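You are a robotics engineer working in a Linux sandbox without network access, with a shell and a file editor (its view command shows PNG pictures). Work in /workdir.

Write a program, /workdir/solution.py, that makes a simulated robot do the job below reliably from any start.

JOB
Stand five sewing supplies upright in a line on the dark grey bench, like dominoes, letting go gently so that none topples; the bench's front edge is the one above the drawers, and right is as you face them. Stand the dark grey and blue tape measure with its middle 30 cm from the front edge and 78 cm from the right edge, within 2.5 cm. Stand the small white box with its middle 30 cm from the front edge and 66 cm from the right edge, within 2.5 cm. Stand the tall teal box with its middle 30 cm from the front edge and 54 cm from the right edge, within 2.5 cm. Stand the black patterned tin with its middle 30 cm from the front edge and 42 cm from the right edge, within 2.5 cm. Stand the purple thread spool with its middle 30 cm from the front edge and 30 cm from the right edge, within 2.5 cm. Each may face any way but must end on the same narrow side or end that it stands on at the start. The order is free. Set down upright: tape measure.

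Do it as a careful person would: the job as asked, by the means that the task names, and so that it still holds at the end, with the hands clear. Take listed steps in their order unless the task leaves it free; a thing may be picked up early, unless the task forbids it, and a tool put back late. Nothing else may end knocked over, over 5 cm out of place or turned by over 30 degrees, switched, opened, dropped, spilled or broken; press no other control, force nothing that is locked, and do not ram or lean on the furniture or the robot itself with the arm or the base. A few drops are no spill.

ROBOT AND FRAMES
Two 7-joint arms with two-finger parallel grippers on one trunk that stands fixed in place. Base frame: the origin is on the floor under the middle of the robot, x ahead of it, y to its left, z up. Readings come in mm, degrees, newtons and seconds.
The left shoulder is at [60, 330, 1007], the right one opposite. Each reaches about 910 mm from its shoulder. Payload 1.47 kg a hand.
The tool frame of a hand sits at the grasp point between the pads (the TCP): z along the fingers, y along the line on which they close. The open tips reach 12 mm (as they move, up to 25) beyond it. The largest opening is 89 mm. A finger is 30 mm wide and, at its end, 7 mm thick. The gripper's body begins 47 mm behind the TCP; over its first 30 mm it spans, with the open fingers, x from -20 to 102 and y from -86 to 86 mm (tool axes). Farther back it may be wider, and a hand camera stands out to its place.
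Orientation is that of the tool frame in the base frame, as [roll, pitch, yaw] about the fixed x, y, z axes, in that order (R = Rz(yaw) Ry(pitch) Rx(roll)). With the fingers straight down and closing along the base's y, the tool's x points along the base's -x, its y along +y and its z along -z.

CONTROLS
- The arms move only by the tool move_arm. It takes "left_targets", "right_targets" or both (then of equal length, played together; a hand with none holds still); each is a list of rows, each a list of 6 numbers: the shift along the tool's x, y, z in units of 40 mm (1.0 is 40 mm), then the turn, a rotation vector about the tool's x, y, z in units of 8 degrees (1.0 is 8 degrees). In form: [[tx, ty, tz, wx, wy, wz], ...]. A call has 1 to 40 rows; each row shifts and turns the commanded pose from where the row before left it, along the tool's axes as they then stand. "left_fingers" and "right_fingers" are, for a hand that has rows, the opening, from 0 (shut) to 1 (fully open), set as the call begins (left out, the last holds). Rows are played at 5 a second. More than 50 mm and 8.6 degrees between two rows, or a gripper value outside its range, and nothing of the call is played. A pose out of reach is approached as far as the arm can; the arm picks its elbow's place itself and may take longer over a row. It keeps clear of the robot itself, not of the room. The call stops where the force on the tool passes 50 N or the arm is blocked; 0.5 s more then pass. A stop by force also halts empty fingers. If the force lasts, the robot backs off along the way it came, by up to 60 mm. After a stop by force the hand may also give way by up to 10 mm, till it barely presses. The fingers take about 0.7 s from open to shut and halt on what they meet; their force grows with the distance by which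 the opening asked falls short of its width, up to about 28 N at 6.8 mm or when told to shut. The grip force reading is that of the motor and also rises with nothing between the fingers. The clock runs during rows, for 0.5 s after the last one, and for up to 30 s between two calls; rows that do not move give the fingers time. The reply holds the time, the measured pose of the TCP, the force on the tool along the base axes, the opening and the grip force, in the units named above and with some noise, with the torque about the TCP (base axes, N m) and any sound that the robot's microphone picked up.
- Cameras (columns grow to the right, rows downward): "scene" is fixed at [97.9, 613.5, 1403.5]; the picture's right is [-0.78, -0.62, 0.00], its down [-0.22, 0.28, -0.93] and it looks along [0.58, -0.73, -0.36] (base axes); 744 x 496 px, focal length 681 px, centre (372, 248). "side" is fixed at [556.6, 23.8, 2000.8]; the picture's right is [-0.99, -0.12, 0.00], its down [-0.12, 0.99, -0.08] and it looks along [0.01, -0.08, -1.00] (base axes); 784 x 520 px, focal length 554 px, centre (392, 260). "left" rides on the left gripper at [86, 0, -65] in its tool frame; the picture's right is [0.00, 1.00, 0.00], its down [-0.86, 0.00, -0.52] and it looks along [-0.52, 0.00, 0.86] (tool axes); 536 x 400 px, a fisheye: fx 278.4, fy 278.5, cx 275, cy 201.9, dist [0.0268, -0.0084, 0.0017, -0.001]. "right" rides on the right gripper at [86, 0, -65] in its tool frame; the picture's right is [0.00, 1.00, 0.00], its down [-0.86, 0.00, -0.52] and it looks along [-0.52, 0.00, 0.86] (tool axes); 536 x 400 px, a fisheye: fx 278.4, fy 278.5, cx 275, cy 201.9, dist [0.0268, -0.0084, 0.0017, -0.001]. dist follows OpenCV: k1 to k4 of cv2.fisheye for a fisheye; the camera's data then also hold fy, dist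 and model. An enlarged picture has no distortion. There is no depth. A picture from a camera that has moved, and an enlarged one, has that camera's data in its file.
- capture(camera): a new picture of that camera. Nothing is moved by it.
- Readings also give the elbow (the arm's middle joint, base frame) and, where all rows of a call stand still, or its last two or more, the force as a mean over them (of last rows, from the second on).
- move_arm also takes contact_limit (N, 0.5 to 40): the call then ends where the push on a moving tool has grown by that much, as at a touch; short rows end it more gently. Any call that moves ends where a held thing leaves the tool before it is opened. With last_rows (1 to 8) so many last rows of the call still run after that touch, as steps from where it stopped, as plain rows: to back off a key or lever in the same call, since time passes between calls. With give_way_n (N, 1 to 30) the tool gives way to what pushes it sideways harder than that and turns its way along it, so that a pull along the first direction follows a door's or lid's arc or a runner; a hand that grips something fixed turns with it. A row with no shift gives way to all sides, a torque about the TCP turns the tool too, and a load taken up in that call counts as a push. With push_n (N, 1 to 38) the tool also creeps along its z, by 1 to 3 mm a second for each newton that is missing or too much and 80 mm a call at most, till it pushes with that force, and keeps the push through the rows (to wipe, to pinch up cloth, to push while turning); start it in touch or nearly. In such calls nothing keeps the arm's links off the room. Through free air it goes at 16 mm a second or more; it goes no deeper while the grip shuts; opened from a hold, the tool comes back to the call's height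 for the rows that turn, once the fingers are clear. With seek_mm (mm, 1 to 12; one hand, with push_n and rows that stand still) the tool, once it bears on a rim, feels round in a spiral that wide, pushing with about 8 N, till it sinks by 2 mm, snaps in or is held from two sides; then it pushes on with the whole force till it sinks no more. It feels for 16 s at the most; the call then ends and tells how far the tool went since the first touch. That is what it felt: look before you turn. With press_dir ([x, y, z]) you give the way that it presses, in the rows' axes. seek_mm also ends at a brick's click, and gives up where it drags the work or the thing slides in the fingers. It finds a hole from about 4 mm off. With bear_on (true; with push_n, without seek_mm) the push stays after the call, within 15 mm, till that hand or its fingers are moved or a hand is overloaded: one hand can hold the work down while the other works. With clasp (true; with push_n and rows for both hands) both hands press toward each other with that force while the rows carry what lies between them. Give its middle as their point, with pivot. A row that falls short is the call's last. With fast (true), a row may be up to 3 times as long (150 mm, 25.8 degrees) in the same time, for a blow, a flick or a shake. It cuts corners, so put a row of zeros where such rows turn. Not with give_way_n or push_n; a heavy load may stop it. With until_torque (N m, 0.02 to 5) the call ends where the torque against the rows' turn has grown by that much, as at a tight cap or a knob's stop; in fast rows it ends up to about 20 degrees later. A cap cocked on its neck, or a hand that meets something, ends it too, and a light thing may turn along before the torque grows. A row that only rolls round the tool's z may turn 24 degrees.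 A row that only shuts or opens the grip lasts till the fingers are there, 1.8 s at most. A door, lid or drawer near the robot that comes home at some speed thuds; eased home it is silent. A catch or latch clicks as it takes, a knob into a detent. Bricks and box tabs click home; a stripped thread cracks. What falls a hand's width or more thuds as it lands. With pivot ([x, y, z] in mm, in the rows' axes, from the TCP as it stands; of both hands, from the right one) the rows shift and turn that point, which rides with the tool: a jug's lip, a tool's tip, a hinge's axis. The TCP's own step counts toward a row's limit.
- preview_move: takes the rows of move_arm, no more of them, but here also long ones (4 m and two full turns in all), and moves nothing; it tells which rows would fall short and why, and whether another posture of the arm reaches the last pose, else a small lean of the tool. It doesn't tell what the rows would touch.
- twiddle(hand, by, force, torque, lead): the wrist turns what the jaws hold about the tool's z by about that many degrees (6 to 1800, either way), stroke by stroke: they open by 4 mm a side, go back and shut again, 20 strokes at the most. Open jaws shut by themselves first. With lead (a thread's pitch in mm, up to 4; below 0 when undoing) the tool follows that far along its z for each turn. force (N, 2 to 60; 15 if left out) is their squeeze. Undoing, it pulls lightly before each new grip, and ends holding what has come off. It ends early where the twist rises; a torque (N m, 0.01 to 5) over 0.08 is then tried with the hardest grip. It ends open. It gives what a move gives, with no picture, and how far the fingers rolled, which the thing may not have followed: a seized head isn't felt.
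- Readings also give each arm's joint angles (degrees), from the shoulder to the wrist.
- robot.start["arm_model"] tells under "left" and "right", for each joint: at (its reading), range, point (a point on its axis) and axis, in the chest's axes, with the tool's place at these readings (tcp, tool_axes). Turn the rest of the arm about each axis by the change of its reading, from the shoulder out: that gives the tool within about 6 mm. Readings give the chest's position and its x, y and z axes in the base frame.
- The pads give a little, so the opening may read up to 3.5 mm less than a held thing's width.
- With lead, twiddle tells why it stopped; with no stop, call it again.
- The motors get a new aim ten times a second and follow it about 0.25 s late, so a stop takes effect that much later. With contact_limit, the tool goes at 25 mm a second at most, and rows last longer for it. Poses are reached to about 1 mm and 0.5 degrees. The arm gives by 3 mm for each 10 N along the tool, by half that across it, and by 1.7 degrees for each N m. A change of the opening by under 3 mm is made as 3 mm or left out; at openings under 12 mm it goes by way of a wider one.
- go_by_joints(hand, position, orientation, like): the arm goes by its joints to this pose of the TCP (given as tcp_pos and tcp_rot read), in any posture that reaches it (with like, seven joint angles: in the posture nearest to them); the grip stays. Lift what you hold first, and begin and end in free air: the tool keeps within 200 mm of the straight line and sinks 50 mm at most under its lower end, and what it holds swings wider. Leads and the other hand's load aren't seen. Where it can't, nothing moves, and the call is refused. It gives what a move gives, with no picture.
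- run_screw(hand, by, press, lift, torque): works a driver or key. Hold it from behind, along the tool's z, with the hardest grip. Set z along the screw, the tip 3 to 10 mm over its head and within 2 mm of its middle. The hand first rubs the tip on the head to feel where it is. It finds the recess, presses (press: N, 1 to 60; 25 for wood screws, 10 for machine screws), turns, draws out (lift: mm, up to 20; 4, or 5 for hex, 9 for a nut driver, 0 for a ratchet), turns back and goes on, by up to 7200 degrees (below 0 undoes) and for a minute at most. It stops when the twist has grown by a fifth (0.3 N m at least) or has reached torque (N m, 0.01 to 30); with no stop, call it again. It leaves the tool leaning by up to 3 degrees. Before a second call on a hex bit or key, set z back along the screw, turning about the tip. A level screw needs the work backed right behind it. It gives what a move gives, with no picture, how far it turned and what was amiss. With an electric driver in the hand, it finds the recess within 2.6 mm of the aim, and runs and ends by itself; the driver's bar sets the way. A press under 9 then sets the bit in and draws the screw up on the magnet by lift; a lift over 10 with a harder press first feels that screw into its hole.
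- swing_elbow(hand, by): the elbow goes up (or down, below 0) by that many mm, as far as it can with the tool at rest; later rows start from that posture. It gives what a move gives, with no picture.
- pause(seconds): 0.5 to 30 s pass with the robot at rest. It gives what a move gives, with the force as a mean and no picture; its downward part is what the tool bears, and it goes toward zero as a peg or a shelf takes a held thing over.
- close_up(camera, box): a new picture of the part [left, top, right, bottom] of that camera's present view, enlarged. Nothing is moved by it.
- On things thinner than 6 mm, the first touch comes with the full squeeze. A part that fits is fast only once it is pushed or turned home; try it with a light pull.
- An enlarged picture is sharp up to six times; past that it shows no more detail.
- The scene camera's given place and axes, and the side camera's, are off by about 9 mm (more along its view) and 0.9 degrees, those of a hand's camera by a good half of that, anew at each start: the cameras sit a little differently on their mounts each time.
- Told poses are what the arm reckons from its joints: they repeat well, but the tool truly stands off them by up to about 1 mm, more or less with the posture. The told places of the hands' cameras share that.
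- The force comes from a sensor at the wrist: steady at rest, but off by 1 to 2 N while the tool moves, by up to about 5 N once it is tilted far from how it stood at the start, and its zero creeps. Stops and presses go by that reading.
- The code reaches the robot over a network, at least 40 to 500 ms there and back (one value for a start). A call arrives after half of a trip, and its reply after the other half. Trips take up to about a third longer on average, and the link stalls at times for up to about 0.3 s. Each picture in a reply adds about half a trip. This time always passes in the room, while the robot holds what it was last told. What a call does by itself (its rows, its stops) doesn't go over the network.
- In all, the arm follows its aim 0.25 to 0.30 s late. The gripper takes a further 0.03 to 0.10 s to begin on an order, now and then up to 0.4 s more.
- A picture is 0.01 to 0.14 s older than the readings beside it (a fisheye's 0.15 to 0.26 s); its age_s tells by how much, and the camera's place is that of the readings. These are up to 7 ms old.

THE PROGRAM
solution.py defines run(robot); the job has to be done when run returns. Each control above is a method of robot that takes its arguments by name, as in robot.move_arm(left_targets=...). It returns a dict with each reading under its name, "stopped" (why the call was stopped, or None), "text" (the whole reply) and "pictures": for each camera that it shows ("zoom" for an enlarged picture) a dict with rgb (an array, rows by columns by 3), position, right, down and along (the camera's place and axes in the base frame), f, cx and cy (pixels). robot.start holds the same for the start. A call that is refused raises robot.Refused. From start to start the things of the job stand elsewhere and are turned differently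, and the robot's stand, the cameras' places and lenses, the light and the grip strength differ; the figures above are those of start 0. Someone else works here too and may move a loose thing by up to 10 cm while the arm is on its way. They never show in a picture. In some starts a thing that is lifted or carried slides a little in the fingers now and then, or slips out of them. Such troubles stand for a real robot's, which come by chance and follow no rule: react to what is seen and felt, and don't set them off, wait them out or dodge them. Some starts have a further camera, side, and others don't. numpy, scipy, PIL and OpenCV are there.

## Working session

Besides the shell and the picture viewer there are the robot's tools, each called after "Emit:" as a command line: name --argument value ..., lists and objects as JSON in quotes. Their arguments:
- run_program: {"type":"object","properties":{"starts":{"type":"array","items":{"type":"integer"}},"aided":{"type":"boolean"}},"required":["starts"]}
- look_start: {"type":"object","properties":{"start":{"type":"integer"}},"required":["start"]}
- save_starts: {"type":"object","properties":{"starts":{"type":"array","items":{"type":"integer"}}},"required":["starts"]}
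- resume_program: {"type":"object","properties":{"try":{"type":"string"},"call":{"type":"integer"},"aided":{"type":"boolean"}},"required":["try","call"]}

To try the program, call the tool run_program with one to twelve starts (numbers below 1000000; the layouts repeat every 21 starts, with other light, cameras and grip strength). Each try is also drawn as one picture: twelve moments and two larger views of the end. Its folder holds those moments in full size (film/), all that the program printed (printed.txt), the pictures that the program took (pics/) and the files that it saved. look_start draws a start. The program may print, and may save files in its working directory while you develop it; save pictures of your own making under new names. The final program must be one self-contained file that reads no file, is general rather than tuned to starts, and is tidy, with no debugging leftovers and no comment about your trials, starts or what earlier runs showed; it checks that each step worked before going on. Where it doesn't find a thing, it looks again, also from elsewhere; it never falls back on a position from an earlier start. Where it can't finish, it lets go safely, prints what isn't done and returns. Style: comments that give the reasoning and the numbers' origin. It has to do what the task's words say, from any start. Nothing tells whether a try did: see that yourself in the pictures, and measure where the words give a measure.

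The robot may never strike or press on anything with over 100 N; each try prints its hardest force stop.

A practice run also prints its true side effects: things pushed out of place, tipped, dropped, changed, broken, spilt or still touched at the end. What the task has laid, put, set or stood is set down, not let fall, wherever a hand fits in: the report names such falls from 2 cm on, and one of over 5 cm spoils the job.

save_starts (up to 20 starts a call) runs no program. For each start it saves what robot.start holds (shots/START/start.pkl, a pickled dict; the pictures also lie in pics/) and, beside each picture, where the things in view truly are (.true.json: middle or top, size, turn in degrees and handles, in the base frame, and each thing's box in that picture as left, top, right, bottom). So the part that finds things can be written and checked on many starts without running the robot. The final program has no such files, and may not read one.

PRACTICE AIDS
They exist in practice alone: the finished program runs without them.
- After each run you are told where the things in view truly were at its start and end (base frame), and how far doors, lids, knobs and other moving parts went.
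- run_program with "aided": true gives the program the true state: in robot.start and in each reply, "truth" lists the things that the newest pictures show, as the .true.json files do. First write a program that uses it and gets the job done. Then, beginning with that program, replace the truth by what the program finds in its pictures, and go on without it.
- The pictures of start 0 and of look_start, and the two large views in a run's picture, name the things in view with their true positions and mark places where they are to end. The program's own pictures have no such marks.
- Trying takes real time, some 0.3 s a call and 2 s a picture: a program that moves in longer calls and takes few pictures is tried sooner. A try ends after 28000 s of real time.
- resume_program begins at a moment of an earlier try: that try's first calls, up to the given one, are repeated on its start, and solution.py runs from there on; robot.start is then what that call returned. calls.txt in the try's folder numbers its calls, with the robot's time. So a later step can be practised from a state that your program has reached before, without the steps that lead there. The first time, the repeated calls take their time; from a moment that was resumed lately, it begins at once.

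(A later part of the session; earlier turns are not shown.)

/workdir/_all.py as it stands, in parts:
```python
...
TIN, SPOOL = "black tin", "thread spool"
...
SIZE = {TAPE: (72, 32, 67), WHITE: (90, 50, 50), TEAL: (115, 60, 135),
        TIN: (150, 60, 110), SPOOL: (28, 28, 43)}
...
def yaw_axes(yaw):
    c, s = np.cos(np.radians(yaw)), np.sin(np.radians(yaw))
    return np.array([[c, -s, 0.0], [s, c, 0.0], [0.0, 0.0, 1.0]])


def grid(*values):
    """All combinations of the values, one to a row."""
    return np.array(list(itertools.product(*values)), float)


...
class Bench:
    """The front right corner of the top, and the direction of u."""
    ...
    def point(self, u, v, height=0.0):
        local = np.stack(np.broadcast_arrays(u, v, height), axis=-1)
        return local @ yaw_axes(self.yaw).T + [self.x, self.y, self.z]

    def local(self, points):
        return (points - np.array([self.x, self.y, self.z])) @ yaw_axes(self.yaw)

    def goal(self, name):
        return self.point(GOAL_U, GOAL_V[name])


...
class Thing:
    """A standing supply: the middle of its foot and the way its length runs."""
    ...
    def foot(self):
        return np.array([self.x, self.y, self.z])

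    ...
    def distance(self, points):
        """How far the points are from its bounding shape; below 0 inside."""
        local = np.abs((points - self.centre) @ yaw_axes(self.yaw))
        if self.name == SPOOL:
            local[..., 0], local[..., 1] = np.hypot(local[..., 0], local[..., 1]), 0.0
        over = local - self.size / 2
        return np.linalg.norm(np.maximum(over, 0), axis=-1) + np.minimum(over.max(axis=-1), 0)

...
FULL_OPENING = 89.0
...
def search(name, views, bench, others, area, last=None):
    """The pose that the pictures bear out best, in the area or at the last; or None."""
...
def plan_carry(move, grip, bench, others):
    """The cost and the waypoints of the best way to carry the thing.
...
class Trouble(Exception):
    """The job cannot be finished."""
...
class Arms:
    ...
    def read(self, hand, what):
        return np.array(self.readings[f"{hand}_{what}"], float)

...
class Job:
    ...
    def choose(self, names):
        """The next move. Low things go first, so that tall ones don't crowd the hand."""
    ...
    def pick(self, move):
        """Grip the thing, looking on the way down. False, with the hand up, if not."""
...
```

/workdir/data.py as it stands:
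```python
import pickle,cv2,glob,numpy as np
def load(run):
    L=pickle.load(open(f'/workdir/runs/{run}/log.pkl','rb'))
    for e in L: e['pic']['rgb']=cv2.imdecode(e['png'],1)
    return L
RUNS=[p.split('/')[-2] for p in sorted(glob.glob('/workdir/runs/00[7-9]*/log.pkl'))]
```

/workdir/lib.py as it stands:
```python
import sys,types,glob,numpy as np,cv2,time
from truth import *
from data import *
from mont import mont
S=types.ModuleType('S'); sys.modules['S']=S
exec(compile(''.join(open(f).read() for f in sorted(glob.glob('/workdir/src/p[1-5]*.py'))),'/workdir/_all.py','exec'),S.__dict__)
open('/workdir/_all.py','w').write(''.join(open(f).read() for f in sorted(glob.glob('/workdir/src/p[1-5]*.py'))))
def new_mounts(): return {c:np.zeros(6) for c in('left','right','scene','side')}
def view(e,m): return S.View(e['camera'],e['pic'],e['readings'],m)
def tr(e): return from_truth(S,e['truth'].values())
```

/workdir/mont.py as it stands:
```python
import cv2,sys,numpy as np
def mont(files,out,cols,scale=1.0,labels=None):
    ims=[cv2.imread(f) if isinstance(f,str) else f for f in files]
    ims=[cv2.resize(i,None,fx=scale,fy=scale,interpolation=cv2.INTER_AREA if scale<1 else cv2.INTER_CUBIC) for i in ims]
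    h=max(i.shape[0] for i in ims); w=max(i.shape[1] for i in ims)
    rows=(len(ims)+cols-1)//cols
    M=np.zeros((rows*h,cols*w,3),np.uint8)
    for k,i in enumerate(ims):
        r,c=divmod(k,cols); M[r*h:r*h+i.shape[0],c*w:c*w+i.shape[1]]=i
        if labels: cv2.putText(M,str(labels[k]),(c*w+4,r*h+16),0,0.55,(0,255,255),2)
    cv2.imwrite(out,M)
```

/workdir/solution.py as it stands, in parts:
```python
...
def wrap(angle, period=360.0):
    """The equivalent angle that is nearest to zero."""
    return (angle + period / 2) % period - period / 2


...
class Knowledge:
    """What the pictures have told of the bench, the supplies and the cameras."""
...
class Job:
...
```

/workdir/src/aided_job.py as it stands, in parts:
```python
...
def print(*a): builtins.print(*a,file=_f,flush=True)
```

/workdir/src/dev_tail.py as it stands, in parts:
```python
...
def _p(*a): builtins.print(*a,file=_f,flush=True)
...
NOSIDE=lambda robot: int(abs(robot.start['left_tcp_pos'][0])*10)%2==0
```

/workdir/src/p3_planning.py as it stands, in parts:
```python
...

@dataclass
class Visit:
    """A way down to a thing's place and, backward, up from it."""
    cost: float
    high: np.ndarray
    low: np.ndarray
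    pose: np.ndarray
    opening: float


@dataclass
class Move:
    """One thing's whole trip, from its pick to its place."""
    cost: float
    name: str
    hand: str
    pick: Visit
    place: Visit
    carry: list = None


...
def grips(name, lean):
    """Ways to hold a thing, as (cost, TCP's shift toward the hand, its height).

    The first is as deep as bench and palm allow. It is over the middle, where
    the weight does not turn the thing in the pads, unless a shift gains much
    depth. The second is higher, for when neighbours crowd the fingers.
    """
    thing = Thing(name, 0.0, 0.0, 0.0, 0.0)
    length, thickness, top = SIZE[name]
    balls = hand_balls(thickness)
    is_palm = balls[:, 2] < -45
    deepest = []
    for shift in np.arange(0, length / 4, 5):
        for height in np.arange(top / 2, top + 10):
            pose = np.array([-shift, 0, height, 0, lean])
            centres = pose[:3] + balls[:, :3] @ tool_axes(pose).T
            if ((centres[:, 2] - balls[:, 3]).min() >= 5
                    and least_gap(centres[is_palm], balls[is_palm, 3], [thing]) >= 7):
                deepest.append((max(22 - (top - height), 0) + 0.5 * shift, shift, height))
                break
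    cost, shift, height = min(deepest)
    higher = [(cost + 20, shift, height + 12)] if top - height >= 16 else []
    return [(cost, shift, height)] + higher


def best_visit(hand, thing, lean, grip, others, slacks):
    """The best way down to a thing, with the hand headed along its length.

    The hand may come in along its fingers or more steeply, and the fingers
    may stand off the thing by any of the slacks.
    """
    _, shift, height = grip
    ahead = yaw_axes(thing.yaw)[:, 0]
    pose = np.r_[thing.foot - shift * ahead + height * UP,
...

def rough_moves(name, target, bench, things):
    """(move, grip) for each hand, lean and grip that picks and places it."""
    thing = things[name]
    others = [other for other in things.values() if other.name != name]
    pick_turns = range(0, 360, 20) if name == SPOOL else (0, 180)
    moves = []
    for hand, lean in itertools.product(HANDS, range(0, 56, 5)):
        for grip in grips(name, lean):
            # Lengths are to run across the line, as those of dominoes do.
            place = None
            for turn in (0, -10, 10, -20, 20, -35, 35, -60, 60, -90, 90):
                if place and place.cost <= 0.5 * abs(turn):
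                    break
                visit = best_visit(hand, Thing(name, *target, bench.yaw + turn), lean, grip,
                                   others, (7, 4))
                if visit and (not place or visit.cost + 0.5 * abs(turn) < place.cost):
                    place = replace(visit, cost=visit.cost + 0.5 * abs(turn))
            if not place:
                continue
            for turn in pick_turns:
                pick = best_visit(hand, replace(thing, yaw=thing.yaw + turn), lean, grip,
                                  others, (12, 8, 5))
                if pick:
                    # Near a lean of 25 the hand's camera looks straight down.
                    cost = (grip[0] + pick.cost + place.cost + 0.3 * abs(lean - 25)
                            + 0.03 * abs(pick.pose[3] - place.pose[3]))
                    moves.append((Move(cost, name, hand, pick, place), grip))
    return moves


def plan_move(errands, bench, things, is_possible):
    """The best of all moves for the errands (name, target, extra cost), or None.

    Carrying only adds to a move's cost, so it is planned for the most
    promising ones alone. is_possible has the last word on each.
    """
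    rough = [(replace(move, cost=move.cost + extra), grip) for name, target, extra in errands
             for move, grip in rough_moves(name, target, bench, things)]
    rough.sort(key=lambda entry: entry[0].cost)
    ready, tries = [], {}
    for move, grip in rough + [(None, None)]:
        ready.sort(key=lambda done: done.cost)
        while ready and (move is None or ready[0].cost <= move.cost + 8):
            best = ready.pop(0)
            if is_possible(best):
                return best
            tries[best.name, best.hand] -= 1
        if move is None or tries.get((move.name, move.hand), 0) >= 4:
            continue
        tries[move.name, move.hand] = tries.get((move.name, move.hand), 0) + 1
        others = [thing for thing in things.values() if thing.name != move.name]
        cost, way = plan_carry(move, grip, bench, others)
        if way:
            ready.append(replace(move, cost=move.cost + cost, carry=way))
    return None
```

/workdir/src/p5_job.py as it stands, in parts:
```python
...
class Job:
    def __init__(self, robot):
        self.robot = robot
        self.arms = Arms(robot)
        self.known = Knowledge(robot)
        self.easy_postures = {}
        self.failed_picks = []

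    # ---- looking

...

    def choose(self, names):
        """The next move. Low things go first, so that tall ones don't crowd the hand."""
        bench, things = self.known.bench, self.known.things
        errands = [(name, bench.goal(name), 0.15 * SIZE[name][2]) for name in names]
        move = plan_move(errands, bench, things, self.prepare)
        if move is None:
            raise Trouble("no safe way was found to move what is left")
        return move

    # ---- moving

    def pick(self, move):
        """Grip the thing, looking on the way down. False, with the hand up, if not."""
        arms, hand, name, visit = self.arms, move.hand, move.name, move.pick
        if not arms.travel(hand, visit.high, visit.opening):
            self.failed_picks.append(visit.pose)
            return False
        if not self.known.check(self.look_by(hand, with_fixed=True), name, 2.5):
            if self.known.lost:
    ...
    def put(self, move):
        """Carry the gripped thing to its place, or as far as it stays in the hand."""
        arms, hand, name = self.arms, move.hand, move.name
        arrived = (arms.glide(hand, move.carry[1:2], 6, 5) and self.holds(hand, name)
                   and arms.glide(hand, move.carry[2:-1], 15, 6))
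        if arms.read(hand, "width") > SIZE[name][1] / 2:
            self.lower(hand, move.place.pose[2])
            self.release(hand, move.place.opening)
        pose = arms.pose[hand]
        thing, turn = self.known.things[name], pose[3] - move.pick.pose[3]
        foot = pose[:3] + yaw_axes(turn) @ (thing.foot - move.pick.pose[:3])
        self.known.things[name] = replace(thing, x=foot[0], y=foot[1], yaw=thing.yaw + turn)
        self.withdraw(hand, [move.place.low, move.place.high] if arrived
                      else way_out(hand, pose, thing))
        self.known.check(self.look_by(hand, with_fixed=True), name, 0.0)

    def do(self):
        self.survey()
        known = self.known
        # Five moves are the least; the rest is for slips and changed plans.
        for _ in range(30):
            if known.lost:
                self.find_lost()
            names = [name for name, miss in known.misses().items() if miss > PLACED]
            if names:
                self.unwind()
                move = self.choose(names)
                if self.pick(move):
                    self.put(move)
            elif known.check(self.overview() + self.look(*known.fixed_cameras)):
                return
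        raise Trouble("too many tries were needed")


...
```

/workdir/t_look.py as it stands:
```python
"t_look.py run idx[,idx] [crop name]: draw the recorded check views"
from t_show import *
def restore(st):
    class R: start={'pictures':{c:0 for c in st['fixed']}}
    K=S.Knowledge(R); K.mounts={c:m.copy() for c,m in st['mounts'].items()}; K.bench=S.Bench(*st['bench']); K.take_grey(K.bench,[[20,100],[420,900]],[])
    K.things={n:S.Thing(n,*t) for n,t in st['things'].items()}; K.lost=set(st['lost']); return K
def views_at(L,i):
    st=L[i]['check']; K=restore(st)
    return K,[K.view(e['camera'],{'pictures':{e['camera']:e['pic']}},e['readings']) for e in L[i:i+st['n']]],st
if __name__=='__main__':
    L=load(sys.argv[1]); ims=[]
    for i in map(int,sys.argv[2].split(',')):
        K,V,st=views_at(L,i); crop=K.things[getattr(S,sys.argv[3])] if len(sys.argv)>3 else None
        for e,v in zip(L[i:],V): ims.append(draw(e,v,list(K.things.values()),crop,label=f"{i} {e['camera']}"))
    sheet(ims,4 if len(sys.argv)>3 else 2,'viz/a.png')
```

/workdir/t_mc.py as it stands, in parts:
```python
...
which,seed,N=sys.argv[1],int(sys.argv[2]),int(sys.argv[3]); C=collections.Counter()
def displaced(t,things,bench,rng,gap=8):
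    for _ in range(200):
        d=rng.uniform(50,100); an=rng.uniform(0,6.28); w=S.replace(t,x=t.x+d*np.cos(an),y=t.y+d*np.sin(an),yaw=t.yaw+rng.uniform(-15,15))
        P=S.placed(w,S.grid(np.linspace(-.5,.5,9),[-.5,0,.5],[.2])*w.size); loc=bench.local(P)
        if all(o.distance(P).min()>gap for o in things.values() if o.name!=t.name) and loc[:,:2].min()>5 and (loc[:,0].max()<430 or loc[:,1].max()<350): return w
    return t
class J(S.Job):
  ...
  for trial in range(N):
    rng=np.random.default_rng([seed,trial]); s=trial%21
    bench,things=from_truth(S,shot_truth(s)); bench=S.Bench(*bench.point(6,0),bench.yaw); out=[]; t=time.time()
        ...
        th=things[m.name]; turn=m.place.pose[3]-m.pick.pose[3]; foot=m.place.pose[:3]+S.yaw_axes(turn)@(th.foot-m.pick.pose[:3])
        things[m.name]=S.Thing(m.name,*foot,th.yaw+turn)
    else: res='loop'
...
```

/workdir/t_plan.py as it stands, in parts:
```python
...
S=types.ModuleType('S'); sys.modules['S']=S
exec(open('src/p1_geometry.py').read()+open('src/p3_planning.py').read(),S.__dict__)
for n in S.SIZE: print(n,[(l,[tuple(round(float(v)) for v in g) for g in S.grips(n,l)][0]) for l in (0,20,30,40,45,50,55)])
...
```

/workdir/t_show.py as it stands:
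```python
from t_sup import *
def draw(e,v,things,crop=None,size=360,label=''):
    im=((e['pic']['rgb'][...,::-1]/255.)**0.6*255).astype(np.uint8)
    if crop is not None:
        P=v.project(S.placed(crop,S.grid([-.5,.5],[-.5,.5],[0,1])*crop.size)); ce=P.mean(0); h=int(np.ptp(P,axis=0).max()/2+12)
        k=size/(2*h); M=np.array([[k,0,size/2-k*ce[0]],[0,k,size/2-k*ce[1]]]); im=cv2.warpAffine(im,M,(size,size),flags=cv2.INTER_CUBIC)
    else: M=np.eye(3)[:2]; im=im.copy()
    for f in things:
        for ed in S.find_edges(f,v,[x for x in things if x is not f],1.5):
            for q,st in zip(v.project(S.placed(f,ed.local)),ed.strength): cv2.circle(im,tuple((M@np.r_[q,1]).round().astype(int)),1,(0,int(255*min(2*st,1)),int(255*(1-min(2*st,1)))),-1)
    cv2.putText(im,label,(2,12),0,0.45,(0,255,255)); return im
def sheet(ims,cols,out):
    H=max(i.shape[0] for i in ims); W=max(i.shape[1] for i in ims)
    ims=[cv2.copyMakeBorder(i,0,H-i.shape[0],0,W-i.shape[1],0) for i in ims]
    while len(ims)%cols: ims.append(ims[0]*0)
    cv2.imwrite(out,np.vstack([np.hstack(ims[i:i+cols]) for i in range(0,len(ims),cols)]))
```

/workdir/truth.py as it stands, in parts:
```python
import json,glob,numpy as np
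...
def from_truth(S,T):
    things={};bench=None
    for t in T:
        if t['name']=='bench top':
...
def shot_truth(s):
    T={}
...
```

```bash
cd /workdir && grep -h "CHANGED" runs/01*/out.txt | grep -E "by [0-9]{2,3}\.[0-9]mm" | grep -v "thr by 2[12]" | cut -c1-110; python - <<'EOF'
p='src/p3_planning.py'; s=open(p).read()
old=s[s.index("def rough_moves"):s.index("    moves = []\n    for hand, lean")]
new='''def rough_moves(name, target, bench, things, skew):
    """(move, grip) for each hand, lean and grip that picks and places it.

    With a skew, the hand is headed that much off the thing's length and the
    shutting pads turn it. The fingers then open fully, to pass its flanks.
    """
    thing = things[name]
    others = [other for other in things.values() if other.name != name]
    in_the_way, slacks = ([*others, thing], [FULL_OPENING]) if skew else (others, [12, 8, 5])
    pick_turns = grid(range(0, 360, 20 if name == SPOOL else 180), {skew, -skew}).sum(axis=1)
'''
s=s.replace(old,new)
s=s.replace("""                                  others, (12, 8, 5))
""","""                                  in_the_way, slacks)
""")
s=s.replace("def plan_move(errands, bench, things, is_possible):","def plan_move(errands, bench, things, skew, is_possible):")
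s=s.replace("rough_moves(name, target, bench, things)]","rough_moves(name, target, bench, things, skew)]")
open(p,'w').write(s)
p='src/p5_job.py'; s=open(p).read()
old=s[s.index("        move = plan_move(errands"):s.index("    # ---- moving")]
new='''        # A thing that stands crosswise and far off may only be reached askew.
        for skew in (0, 10, 20):
            if move := plan_move(errands, bench, things, skew, self.prepare):
                return move
        raise Trouble("no safe way was found to move what is left")

'''
s=s.replace(old,new)
s=s.replace("y=foot[1], yaw=thing.yaw + turn)","y=foot[1], yaw=pose[3])")
open(p,'w').write(s)
s=open('t_mc.py').read().replace("S.Thing(m.name,*foot,th.yaw+turn)","S.Thing(m.name,*foot,m.place.pose[3])").replace("rng.uniform(-15,15)","rng.uniform(-15,15)*(seed%2)")
open('t_mc.py','w').write(s)
EOF
(timeout 570 python t_mc.py any 1 130 > o1.txt &  timeout 570 python t_mc.py any 2 130 > o2.txt; wait); cut -c1-330 o1.txt o2.txt
```

```text
  check#37 thread spool tol=6.0 ok=False CHANGED thr by 98.7mm -7deg  [tea1.00/0.1 whi0.00/0.0 thr1.00/2.0 tap
  check#36 thread spool tol=6.0 ok=False CHANGED thr by 76.3mm 10deg  [tea1.00/0.4 whi0.00/0.0 thr1.00/2.0 tap
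  check#47 thread spool tol=6.0 ok=False CHANGED thr by 82.9mm -8deg  [tea0.00/0.0 whi0.00/0.0 thr1.00/2.0 tap
  check#48 black tin tol=2.5 ok=False CHANGED bla by 90.3mm 1deg  [tea0.91/2.0 whi1.00/3.3 thr0.79/4.5 tap0.86
  check#38 None tol=None ok=False CHANGED whi by 84.8mm 0deg  [tea1.00/2.0 whi1.00/3.7 thr0.91/3.2 tap0.96/3.7
  check#36 thread spool tol=6.0 ok=False CHANGED thr by 83.9mm -1deg  [tea0.00/0.0 whi0.00/0.0 thr1.00/2.0 tap
13 13 stuck thre/r l30 a7>0 c36 v2 h14 | MOVED white box [256. 747.] | teal/l l45 a-0>0 c43 v0 h14 | blac/r l45 a90>10 c53 v0 h14 | STUCK ['tape measure', 'white box'] 4.2
44 2 tight tape/l l30 a-0>0 c18 v0 h14 | whit/l l35 a-90>-0 c23 v0 h14 | thre/r l30 a4>0 c24 v0 h14 | MOVED black tin [196. 349.] | teal/r l50 a0>-0 c47 v0 h14 | blac/r l55 a-67>10 c96 v1 h14 1.8
90 6 tight tape/l l25 a0>0 c13 v0 h14 | MOVED white box [277. 645.] | thre/r l25 a7>0 c23 v0 h14 | blac/r l30 a90>-0 c26 v0 h14 | teal/l l35 a0>-0 c37 v0 h14 | whit/l l40 a-83>-10 c85 v0 h14 2.9
116 11 tight tape/l l25 a0>0 c13 v0 h14 | whit/l l30 a-90>0 c19 v0 h14 | thre/r l25 a9>0 c27 v0 h14 | MOVED black tin [232. 373.] | teal/l l35 a0>-0 c38 v0 h14 | blac/l l55 a-83>0 c107 v1 h14 2.4
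117 12 tight tape/l l25 a0>-0 c13 v0 h14 | whit/l l25 a-90>0 c18 v0 h14 | thre/r l25 a1>0 c22 v0 h14 | blac/r l25 a90>-0 c25 v1 h14 | MOVED teal box [223. 488.] | teal/l l55 a7>0 c91 v0 h14 3.7
Counter({'ok': 125, 'tight': 4, 'stuck': 1})
1 1 tight tape/l l30 a0>-0 c15 v0 h14 | thre/r l30 a6>0 c25 v0 h14 | MOVED white box [217. 743.] | blac/r l40 a90>-0 c45 v0 h14 | teal/l l50 a0>0 c46 v0 h14 | whit/l l40 a70>-10 c98 v1 h14 1.8
55 13 stuck thre/r l30 a7>0 c36 v2 h14 | MOVED white box [254. 618.] | tape/l l30 a0>0 c15 v0 h14 | blac/r l50 a90>0 c50 v0 h14 | teal/l l45 a-0>0 c107 v1 h14 | STUCK ['white box'] 2.9
107 2 tight tape/l l30 a-0>0 c18 v0 h14 | whit/l l35 a-90>-0 c23 v0 h14 | thre/r l30 a4>0 c24 v0 h14 | MOVED black tin [219. 333.] | teal/r l50 a0>-0 c47 v0 h14 | blac/r l50 a80>10 c88 v0 h14 1.5
Counter({'ok': 127, 'tight': 2, 'stuck': 1})
```

```bash
cd /workdir && sed -n 1,30p runs/011_start124/out.txt | cut -c1-200; cat > t_stuck.py <<'EOF'
from t_mc import *
cases=[(1,13),(2,55)]
for seed,trial in cases:
    rng=np.random.default_rng([seed,trial]); s=trial%21
    bench,things=from_truth(S,shot_truth(s)); bench=S.Bench(*bench.point(6,0),bench.yaw)
    victim=rng.choice([n for n in things if n!=S.SPOOL]); moved=None; j=J(bench,things)
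    print('case',seed,trial,bench)
    for k in range(12):
        todo=[n for n in things if np.linalg.norm(things[n].foot-bench.goal(n))>10]
        if not todo: print('ok'); break
        try: m=j.choose(todo)
        except S.Trouble:
            print('STUCK',{n:bench.local(t.foot)[:2].round().tolist()+[round(t.yaw)] for n,t in things.items()})
            for skew in (0,10,20,30):
              for tg in (bench.goal(victim),bench.point(130,700)):
                R=S.rough_moves(victim,tg,bench,things,skew); print(skew,len(R),[(m.hand[0],m.pick.pose[3:].round().tolist(),round(m.cost),round(min(999,S.plan_carry(m,g,bench,[t for t in things.values() if t.name!=victim])[0]))) for m,g in R[:5]])
            break
        if m.name==victim and not moved:
            moved=things[victim]=displaced(things[victim],things,bench,rng); continue
        th=things[m.name]; turn=m.place.pose[3]-m.pick.pose[3]; foot=m.place.pose[:3]+S.yaw_axes(turn)@(th.foot-m.pick.pose[:3])
        things[m.name]=S.Thing(m.name,*foot,m.place.pose[3])
EOF
sed -i 's/(seed%2)/(SEED[0]%2)/; s/^def displaced/SEED=[seed]\ndef displaced/' t_mc.py; sed -i 's/    rng=np.random.default_rng(\[seed,trial\]); s=trial%21/    SEED[0]=seed; rng=np.random.default_rng([seed,trial]); s=trial%21/' t_stuck.py; python t_stuck.py any 1 1 | sed 's/np.float64//g' | cut -c1-250
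```

```text
sketch True Bench(x=np.float64(436.63184420704306), y=np.float64(-502.46602469027124), z=np.float64(944.1777517679188), yaw=np.float64(0.0)) tea(568,21,2) 0.7s
measure True (436.0692157755048, -498.20105364275366, 946.4566249269897, 0.034744690060406494) 0.88 tea(570,21,0) whi(607,135,90) thr(460,-312,5) tap(609,280,180) bla(569,-119,90) set() 1.00 0.97 0.99
fixed ['scene', 'side'] {'left': [-0.1, -2.7, -1.3, 0.0, 0.0, 0.0], 'right': [-4.1, 4.4, 5.8, -0.4, -0.3, 0.3], 'scene': [2.9, 0.9, 8.6, -0.1, -0.6, 0.7], 'side': [1.1, 0.6, -5.3, -0.1, 0.0, -0.4]}
tape measure left t=65.0 pick [609. 280. 988.  -0.  25.] place [736. 282. 988.   0.  25.] cost 13 vias 0 lift 14 1.7s
  check#14 tape measure tol=2.5 ok=True   [tea1.00/1.9 whi0.98/5.2 thr0.91/3.2 tap0.98/5.9 bla0.92/1.7] 0.1s
  check#17 tape measure tol=6.0 ok=True   [tea1.00/0.2 whi1.00/2.0 thr0.00/0.0 tap0.95/3.0 bla0.00/0.0] 0.1s
  check#18 tape measure tol=6.0 ok=True   [tea1.00/1.5 whi0.94/4.2 thr0.91/3.2 tap0.93/3.7 bla0.93/1.7] 0.1s
  pick True width 32.0
   stop t=105.8 left tcp=[736.3, 282.4, 987.8] w=32.0 F=[0.0, -0.3, -1.2] lim=3 stopped in row 19 (left hand): the force
  check#21 tape measure tol=0.0 ok=False tap by 1.5mm -0deg  [tea1.00/1.9 whi0.97/4.8 thr0.91/3.2 tap0.96/6.0 bla0.92/1.7] 0.1s
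  put: miss 0.6 tea(570,21,0) whi(607,135,90) thr(460,-312,5) tap(735,282,180) bla(569,-119,90)
white box left t=112.3 pick [607. 135. 978. -90.  25.] place [736. 162. 978.   0.  25.] cost 17 vias 0 lift 14 1.1s
  check#24 white box tol=2.5 ok=True   [tea1.00/2.0 whi0.97/5.2 thr0.91/3.2 tap0.96/3.4 bla0.93/1.7] 0.1s
  check#27 white box tol=6.0 ok=True   [tea0.99/0.5 whi1.00/2.0 thr0.00/0.0 tap0.00/0.0 bla0.00/0.0] 0.0s
  check#28 white box tol=6.0 ok=True   [tea1.00/1.9 whi0.83/2.4 thr0.91/3.2 tap0.95/3.1 bla0.92/1.7] 0.1s
  pick True width 49.2
   stop t=145.1 left tcp=[735.6, 163.0, 992.2] w=49.2 F=[-0.2, -0.3, 0.6] lim=3 stopped in row 4 (left hand): the force 
   stop t=146.8 left tcp=[735.5, 163.0, 992.1] w=49.2 F=[-0.5, -0.2, 0.7] lim=3 stopped in row 4 (left hand): the force 
  check#31 white box tol=0.0 ok=False whi by 13.7mm -0deg  [tea1.00/2.0 whi1.00/4.8 thr0.91/3.2 tap0.95/4.0 bla0.93/2.0] 0.8s
  put: miss 13.9 tea(570,21,0) whi(722,162,0) thr(460,-312,5) tap(735,282,180) bla(569,-119,90)
white box left t=153.3 pick [722. 162. 978.   0.  25.] place [736. 162. 978.   0.  25.] cost 12 vias 0 lift 14 0.9s
  check#34 white box tol=2.5 ok=True   [tea1.00/2.0 whi1.00/5.0 thr0.91/3.2 tap0.95/4.0 bla0.92/2.0] 0.1s
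  check#37 white box tol=6.0 ok=False  LOST {'white box'} [tea1.00/0.2 whi0.00/2.0 thr0.00/0.0 tap0.92/2.0 bla1.00/0.1] 0.3s
  check#38 None tol=None ok=False CHANGED whi by 84.8mm 0deg  [tea1.00/2.0 whi1.00/3.7 thr0.91/3.2 tap0.96/3.7 bla0.93/2.0] 0.8s
  pick False width 73.6
black tin right t=179.4 pick [ 569. -119. 1030.   90.   25.] place [ 736.  -78. 1030.    0.   25.] cost 23 vias 0 lift 14 1.0s
  check#41 black tin tol=2.5 ok=True   [tea1.00/1.8 whi1.00/3.1 thr0.90/2.8 tap0.94/2.8 bla0.91/2.2] 0.1s
  check#44 black tin tol=6.0 ok=True   [tea1.00/0.2 whi0.00/0.0 thr1.00/0.8 tap0.00/0.0 bla0.91/1.0] 0.0s
  check#45 black tin tol=6.0 ok=True   [tea1.00/1.7 whi1.00/3.1 thr0.83/1.8 tap0.95/2.8 bla0.88/1.5] 0.1s
  pick True width 60.0
case 1 13 Bench(x=(536.0), y=(-450.0), z=(945.0), yaw=0.0)
STUCK {'tape measure': [174.0, 780.0, 0], 'white box': [256.0, 747.0, 76], 'teal box': [300.0, 540.0, 0], 'black tin': [300.0, 420.0, 10], 'thread spool': [300.0, 300.0, 0]}
0 0 []
0 0 []
10 0 []
10 0 []
20 0 []
20 0 []
30 0 []
30 0 []
case 2 55 Bench(x=(536.0), y=(-450.0), z=(945.0), yaw=0.0)
STUCK {'tape measure': [300.0, 780.0, 0], 'white box': [254.0, 618.0, 90], 'teal box': [300.0, 540.0, 0], 'black tin': [300.0, 420.0, 0], 'thread spool': [300.0, 300.0, 0]}
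0 0 []
0 0 []
10 2 [('l', [-80.0, 55.0], 64, 999), ('l', [-80.0, 55.0], 59, 999)]
10 2 [('l', [-80.0, 55.0], 61, 999), ('l', [-80.0, 55.0], 55, 999)]
20 9 [('l', [-70.0, 35.0], 47, 999), ('l', [-70.0, 35.0], 53, 999), ('l', [-70.0, 40.0], 54, 999), ('l', [-70.0, 45.0], 73, 999), ('l', [-70.0, 45.0], 82, 999)]
20 9 [('l', [-70.0, 35.0], 43, 999), ('l', [-70.0, 35.0], 49, 999), ('l', [-70.0, 40.0], 49, 999), ('l', [-70.0, 45.0], 68, 999), ('l', [-70.0, 45.0], 77, 999)]
30 3 [('l', [-60.0, 25.0], 103, 999), ('l', [-60.0, 30.0], 82, 999), ('l', [-60.0, 35.0], 87, 999)]
30 3 [('l', [-60.0, 25.0], 91, 999), ('l', [-60.0, 30.0], 77, 999), ('l', [-60.0, 35.0], 82, 999)]
```

```bash
cd /workdir && cat > t_dist.py <<'EOF'
import sys,glob,re,numpy as np
from t_look import *
for d in sorted(glob.glob('runs/0[1-9]*')):
    try: txt=open(d+'/out.txt').read()
    except: continue
    hits=[l for l in txt.split('\n') if re.search(r'CHANGED.*by ([4-9]\d|1\d\d)\.\dmm',l)]
    if not hits: continue
    L=load(d.split('/')[1])
    for l in hits:
        i=int(re.search(r'check#(\d+)',l).group(1)); st=L[i]['check']; b=S.Bench(*st['bench'])
        nx=next(e['check'] for e in L[i+st['n']:] if 'check' in e)
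        npk=len(re.findall(r'pick (True|False)',txt[:txt.index(l)]))
        for n in st['things']:
            a,c=(b.local(np.array(s['things'][n][:3]))[:2] for s in(st,nx))
            if np.linalg.norm(a-c)>40: print(d[5:],'t=%.0f'%L[i]['readings']['time'],'picks before',npk,n,a.round(),'->',c.round(),(c-a).round(),'front x %.0f'%b.x)
EOF
python t_dist.py
```

```text
010_start108 t=149 picks before 2 thread spool [374. 265.] -> [404. 358.] [31. 94.] front x 436
010_start110 t=187 picks before 3 thread spool [ 55. 304.] -> [ 70. 379.] [14. 75.] front x 436
010_start113 t=249 picks before 5 thread spool [ 82. 170.] -> [150. 123.] [ 68. -47.] front x 434
011_start121 t=217 picks before 4 black tin [134. 380.] -> [ 56. 425.] [-78.  45.] front x -10
011_start124 t=172 picks before 2 white box [286. 660.] -> [234. 727.] [-52.  67.] front x 436
011_start125 t=193 picks before 3 thread spool [279. 153.] -> [196. 162.] [-83.   9.] front x 436
```

```bash
cd /workdir && python - <<'EOF'
p='src/p5_job.py'; s=open(p).read()
old=s[s.index("    def choose(self, names):"):s.index("    # ---- moving")]
new='''    def choose(self, names):
        """The next move: a thing to its place or, where none can go, one aside.

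        What was set aside waits for the others, as it had been in their way.
        """
        bench, things = self.known.bench, self.known.things
        for group in (set(names) - self.set_aside, set(names)):
            # A thing that stands crosswise and far off may only be reached askew.
            for errands, skew in itertools.product((to_places, to_aside), (0, 10, 20)):
                move = plan_move(errands(sorted(group), bench, things), bench, things, skew,
                                 self.prepare)
                if move:
                    if errands is to_aside:
                        self.set_aside.add(move.name)
                    return move
        raise Trouble("no safe way was found to move what is left")

'''
s=s.replace(old,new)
s=s.replace("        self.failed_picks = []\n","        self.failed_picks = []\n        self.set_aside = set()\n")
open(p,'w').write(s)
p='src/p3_planning.py'; s=open(p).read()
s=s.replace("def plan_move(errands",'''def to_places(names, bench, things):
    """Errands to the line. Low things go first, so that tall ones don't crowd the hand."""
    return [(name, bench.goal(name), 0.15 * SIZE[name][2]) for name in names]


def to_aside(names, bench, things):
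    """Errands that take these things, or their neighbours, to free ground before the line."""
    spots = bench.point(*grid([70, 130], range(100, 850, 50)).T)
    errands = []
    for thing in things.values():
        nearest = min([np.linalg.norm(thing.foot - things[name].foot) for name in names],
                      default=np.inf)
        # Beyond 200 mm a thing is clear of a hand that grips another.
        if nearest < 200:
            room = np.min([other.distance(spots) - 60 * (other.name in names)
                           for other in things.values() if other is not thing], axis=0)
            ways = np.linalg.norm(spots - thing.foot, axis=1)
            merit = np.minimum(room, 110) - 0.1 * ways - 100 * (ways < 60)
            errands += [(thing.name, spot, 0.5 * nearest) for spot in spots[np.argsort(-merit)[:3]]]
    return errands


def plan_move(errands''')
open(p,'w').write(s)
EOF
cat > t_mc2.py <<'EOF'
"planner Monte-Carlo with slips then disturbance at a re-pick: t_mc2.py late|early seed trials"
from t_mc import *
def sim(seed,trial,verbose=False):
    SEED[0]=0; rng=np.random.default_rng([seed,trial]); s=trial%21
    bench,things=from_truth(S,shot_truth(s)); bench=S.Bench(*bench.point(6,0),bench.yaw); out=[]; t=time.time()
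    victim=rng.choice(list(things)); moved=None; res='ok'; j=J(bench,things); slipped=which!='late'; worst=0
    for k in range(16):
        todo=[n for n in things if np.linalg.norm(things[n].foot-bench.goal(n))>10]
        if not todo: break
        t1=time.time(); before=set(j.set_aside)
        try: m=j.choose(todo)
        except S.Trouble: out.append('STUCK '+str(todo)); res='stuck'; break
        worst=max(worst,time.time()-t1)
        if m.name==victim and not moved and slipped:
            moved=things[victim]=displaced(things[victim],things,bench,rng); out.append(f'MOVED {victim} {bench.local(moved.foot)[:2].round()}'); continue
        h=m.carry[1][2]-m.carry[0][2]
        th=things[m.name]; turn=m.place.pose[3]-m.pick.pose[3]; foot=m.place.pose[:3]+S.yaw_axes(turn)@(th.foot-m.pick.pose[:3])
        aside=np.linalg.norm(foot-bench.goal(m.name))>10
        out.append(f"{m.name.split()[0][:4]}/{m.hand[0]} l{m.pick.pose[4]:.0f} c{m.cost:.0f}"+(f" h{h:.0f}" if h>20 else '')+(f" ASIDE{bench.local(foot)[:2].round()}" if aside else ''))
        if aside: res='aside'
        elif h>20 and res=='ok': res='high'
        if m.name==victim and not slipped:
            slipped=True; foot=foot-S.yaw_axes(m.place.pose[3])[:,0]*rng.uniform(12,38)
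        things[m.name]=S.Thing(m.name,*foot,m.place.pose[3])
    else: res='loop'
    if res!='ok': print(trial,s,res,' | '.join(out),round(worst,1),flush=True)
    return res
if __name__=='__main__':
    for trial in (map(int,sys.argv[4].split(',')) if len(sys.argv)>4 else range(N)): C[sim(seed,trial)]+=1
    print(C)
EOF
(timeout 570 python t_mc2.py late 1 84 > o1.txt &  timeout 570 python t_mc2.py late 2 84 > o2.txt; wait); cut -c1-300 o1.txt o2.txt
```

```text
60 18 aside tape/l l25 c13 | whit/l l30 c20 | MOVED white box [269. 599.] | thre/r l25 c24 | blac/r l30 c26 | teal/l l40 c96 | tape/l l25 c96 ASIDE[130. 800.] | teal/l l40 c110 ASIDE[ 70. 500.] | whit/l l25 c13 | tape/l l25 c14 | teal/l l35 c39 2.8
68 5 aside tape/l l25 c13 | whit/l l25 c20 | blac/r l25 c27 | thre/r l25 c24 | MOVED thread spool [291. 365.] | teal/l l25 c24 | blac/r l30 c64 ASIDE[130. 450.] | thre/r l25 c21 | blac/r l30 c29 5.5
Counter({'ok': 82, 'aside': 2})
3 3 aside tape/l l25 c13 | whit/l l30 c19 | blac/r l25 c23 | thre/r l25 c21 | MOVED thread spool [312. 367.] | teal/l l30 c25 | blac/r l25 c71 ASIDE[130. 450.] | thre/r l25 c21 | blac/r l30 c29 4.6
30 9 loop blac/r l25 c23 | tape/r l35 c23 | teal/r l25 c24 | whit/r l25 c23 | MOVED white box [316. 713.] | thre/r l25 c33 | teal/r l25 c91 ASIDE[130. 550.] | teal/r l25 c24 | teal/r l25 c91 ASIDE[130. 550.] | teal/r l25 c24 | teal/r l25 c91 ASIDE[130. 550.] | teal/r l25 c24 | teal/r l25 c91 ASIDE[1
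43 1 aside tape/l l30 c15 | thre/r l30 c25 | whit/l l35 c26 | MOVED white box [324. 627.] | blac/r l40 c45 | teal/l l50 c46 | teal/l l50 c71 ASIDE[130. 500.] | whit/l l40 c24 | teal/l l50 c47 1.5
Counter({'ok': 81, 'aside': 2, 'loop': 1})
```

```bash
cd /workdir && python - <<'EOF'
p='src/p5_job.py'; s=open(p).read()
old=s[s.index("    def choose(self, names):"):s.index("    # ---- moving")]
new='''    def choose(self, names):
        """The next move: a thing to its place or, where none can go, one aside.

        What was set aside waits for the others, as it had been in their way.
        """
        bench, things = self.known.bench, self.known.things
        waiting = [name for name in names if name not in self.set_aside]
        for errands in (to_places(waiting, bench),
                        [errand for errand in to_aside(waiting, bench, things)
                         if errand.name not in self.set_aside],
                        to_places([name for name in names if name in self.set_aside], bench)):
            # A thing that stands crosswise and far off may only be reached askew.
            for skew in (0, 10, 20):
                if move := plan_move(errands, bench, things, skew, self.prepare):
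                    return move
        raise Trouble("no safe way was found to move what is left")

'''
s=s.replace(old,new)
s=s.replace("""                if self.pick(move):
                    self.put(move)
""","""                if self.pick(move):
                    self.put(move)
                    if move.aside:
                        self.set_aside.add(move.name)
""")
open(p,'w').write(s)
p='src/p3_planning.py'; s=open(p).read()
old=s[s.index("def to_places"):s.index("    rough.sort(")]
new='''def to_places(names, bench):
    """Errands to the line. Low things go first, so that tall ones don't crowd the hand."""
    return [Errand(name, bench.goal(name), 0.15 * SIZE[name][2]) for name in names]


def to_aside(names, bench, things):
    """Errands that take these things, or their neighbours, to free ground before the line."""
    spots = bench.point(*grid([70, 130], range(100, 850, 50)).T)
    errands = []
    for thing in things.values():
        nearest = min([np.linalg.norm(thing.foot - things[name].foot) for name in names],
                      default=np.inf)
        # Beyond 200 mm a thing is clear of a hand that grips another.
        if nearest < 200:
            room = np.min([other.distance(spots) - 60 * (other.name in names)
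                           for other in things.values() if other is not thing], axis=0)
            ways = np.linalg.norm(spots - thing.foot, axis=1)
            merit = np.minimum(room, 110) - 0.1 * ways - 100 * (ways < 60)
            errands += [Errand(thing.name, spot, 0.5 * nearest, aside=True)
                        for spot in spots[np.argsort(-merit)[:3]]]
    return errands


def plan_move(errands, bench, things, skew, is_possible):
    """The best of all moves for the errands, or None.

    Carrying only adds to a move's cost, so it is planned for the most
    promising ones alone. is_possible has the last word on each.
    """
    rough = [entry for errand in errands for entry in rough_moves(errand, bench, things, skew)]
'''
s=s.replace(old,new)
s=s.replace('''@dataclass
class Visit:''','''@dataclass
class Errand:
    """A thing, where it is to go, and a cost that ranks it among other errands."""
    name: str
    target: np.ndarray
    cost: float
    aside: bool = False


@dataclass
class Visit:''')
s=s.replace('''    place: Visit
    carry: list = None''','''    place: Visit
    aside: bool
    carry: list = None''')
s=s.replace("def rough_moves(name, target, bench, things, skew):","def rough_moves(errand, bench, things, skew):")
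s=s.replace('''    thing = things[name]
    others = [other for other in things.values() if other.name != name]
    in_the_way, slacks = ([*others, thing], [FULL_OPENING]) if skew else (others, [12, 8, 5])''','''    name, thing = errand.name, things[errand.name]
    others = [other for other in things.values() if other.name != name]
    in_the_way, slacks = ([*others, thing], [FULL_OPENING]) if skew else (others, [12, 8, 5, 3])''')
s=s.replace('''                visit = best_visit(hand, Thing(name, *target, bench.yaw + turn), lean, grip,
                                   others, (7, 4))''','''                visit = best_visit(hand, Thing(name, *errand.target, bench.yaw + turn), lean,
                                   grip, others, [7, 4])''')
s=s.replace('''                    cost = (grip[0] + pick.cost + place.cost + 0.3 * abs(lean - 25)
                            + 0.03 * abs(pick.pose[3] - place.pose[3]))
                    moves.append((Move(cost, name, hand, pick, place), grip))''','''                    cost = (errand.cost + grip[0] + pick.cost + place.cost + 0.3 * abs(lean - 25)
                            + 0.03 * abs(pick.pose[3] - place.pose[3]))
                    moves.append((Move(cost, name, hand, pick, place, errand.aside), grip))''')
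open(p,'w').write(s)
s=open('t_mc2.py').read().replace("if aside: res='aside'","if aside: res='aside'; j.set_aside.add(m.name)")
open('t_mc2.py','w').write(s)
EOF
python t_mc2.py late 2 1 30; (timeout 560 python t_mc2.py late 3 170 > o1.txt &  timeout 560 python t_mc2.py early 4 170 > o2.txt; wait); cut -c1-300 o1.txt o2.txt
```

```text
30 9 aside blac/r l25 c23 | tape/r l35 c23 | teal/r l25 c24 | whit/r l25 c23 | MOVED white box [316. 713.] | thre/r l25 c33 | teal/r l25 c91 ASIDE[130. 550.] | tape/r l35 c171 ASIDE[ 70. 800.] | whit/r l25 c13 | tape/r l25 c15 | teal/r l25 c24 2.2
Counter({'aside': 1})
12 12 stuck tape/l l25 c13 | whit/l l25 c18 | MOVED white box [278. 722.] | thre/r l25 c22 | blac/r l25 c25 | teal/l l30 c26 | teal/l l30 c97 ASIDE[130. 550.] | teal/l l30 c26 | STUCK ['white box'] 4.8
52 10 stuck thre/r l25 c25 | blac/r l25 c23 | teal/l l30 c26 | whit/l l25 c23 | tape/l l25 c13 | MOVED teal box [342. 489.] | whit/l l25 c96 ASIDE[130. 650.] | thre/r l25 c114 ASIDE[130. 300.] | whit/l l25 c15 | thre/r l25 c23 | STUCK ['teal box'] 3.2
68 5 stuck tape/l l25 c13 | whit/l l25 c20 | blac/r l25 c27 | thre/r l25 c24 | teal/l l25 c24 | MOVED teal box [304. 492.] | whit/l l25 c92 ASIDE[130. 650.] | thre/r l25 c113 ASIDE[130. 300.] | whit/l l25 c15 | thre/r l25 c23 | STUCK ['teal box'] 3.6
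```

```bash
cd /workdir && python - <<'EOF'
p='src/p3_planning.py'; s=open(p).read()
old=s[s.index("    higher = [(cost + 20"):s.index("def best_visit")]
new='''    higher = [(cost + 20, shift, height + 12)] if top - height >= 16 else []
    return [(cost, shift, height), *higher, (cost + 50, shift, top + 3)]


'''
s=s.replace(old,new)
s=s.replace("depth. The second is higher, for when neighbours crowd the fingers.","depth. The others are higher, for when neighbours crowd the fingers.")
open(p,'w').write(s)
EOF
python - <<'EOF'
from lib import *
for n in S.SIZE: print(n,S.SIZE[n][2],[(l,[tuple(int(x) for x in g) for g in S.grips(n,l)]) for l in (0,25,40,55)])
EOF
python t_mc2.py late 3 1 12,52,68
```

```text
tape measure 67 [(0, [(0, 0, 33), (20, 0, 45), (50, 0, 70)]), (25, [(0, 0, 41), (20, 0, 53), (50, 0, 70)]), (40, [(2, 5, 43), (22, 5, 55), (52, 5, 70)]), (55, [(5, 5, 47), (25, 5, 59), (55, 5, 70)])]
white box 50 [(0, [(1, 0, 29), (21, 0, 41), (51, 0, 53)]), (25, [(4, 0, 32), (24, 0, 44), (54, 0, 53)]), (40, [(7, 0, 35), (57, 0, 53)]), (55, [(10, 15, 31), (30, 15, 43), (60, 15, 53)])]
teal box 135 [(0, [(0, 0, 98), (20, 0, 110), (50, 0, 138)]), (25, [(0, 0, 109), (20, 0, 121), (50, 0, 138)]), (40, [(7, 0, 120), (57, 0, 138)]), (55, [(17, 25, 117), (37, 25, 129), (67, 25, 138)])]
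black tin 110 [(0, [(0, 0, 73), (20, 0, 85), (50, 0, 113)]), (25, [(0, 0, 84), (20, 0, 96), (50, 0, 113)]), (40, [(7, 0, 95), (57, 0, 113)]), (55, [(21, 0, 109), (71, 0, 113)])]
thread spool 43 [(0, [(9, 0, 30), (59, 0, 46)]), (25, [(12, 0, 33), (62, 0, 46)]), (40, [(12, 0, 33), (62, 0, 46)]), (55, [(10, 0, 31), (60, 0, 46)])]
12 12 aside tape/l l25 c13 | whit/l l25 c18 | MOVED white box [278. 722.] | thre/r l25 c22 | blac/r l25 c25 | teal/l l30 c26 | teal/l l30 c97 ASIDE[130. 550.] | tape/l l10 c185 ASIDE[ 70. 800.] | whit/l l25 c13 | tape/l l25 c17 | teal/l l30 c26 4.6
Counter({'ok': 2, 'aside': 1})
```

```bash
cd /workdir
cat > src/exp_tail.py <<'EOF'

# ---- experiments: force the rarely used fallbacks
_run2=run
def run(robot):
    global grips, plan_move, NOSIDE
    mode=int(abs(robot.start['left_tcp_pos'][1])*10)%3
    _p('MODE',['shallow','skew','nofixed'][mode])
    if mode==0:
        g0=grips; grips=lambda n,l:g0(n,l)[-1:]
    elif mode==1:
        pm=plan_move; done=set()
        def plan_move(errands,bench,things,skew,ok):
            m=pm([e for e in errands if e.name not in done],bench,things,20,ok) or pm(errands,bench,things,skew,ok)
            if m: _p('   skew',round(wrap(m.pick.pose[3]-things[m.name].yaw,180)))
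            return m
        put=Job.put
        def _put(J,m): done.add(m.name); return put(J,m)
        Job.put=_put
    else:
        al=Knowledge.align_fixed_cameras
        def _al(K,v): al(K,v); K.fixed_cameras.clear()
        Knowledge.align_fixed_cameras=_al
    _run2(robot)
EOF
cat > build.sh <<'EOF'
#!/bin/bash
# build.sh dev|exp|final
cd /workdir; export LC_ALL=C
cat src/p[0-5]*.py > solution.py
[ "$1" != final ] && cat src/dev_tail.py >> solution.py
[ "$1" = exp ] && cat src/exp_tail.py >> solution.py
python -m py_compile solution.py && wc -l solution.py
EOF
./build.sh exp
```

```text
1604 solution.py
```

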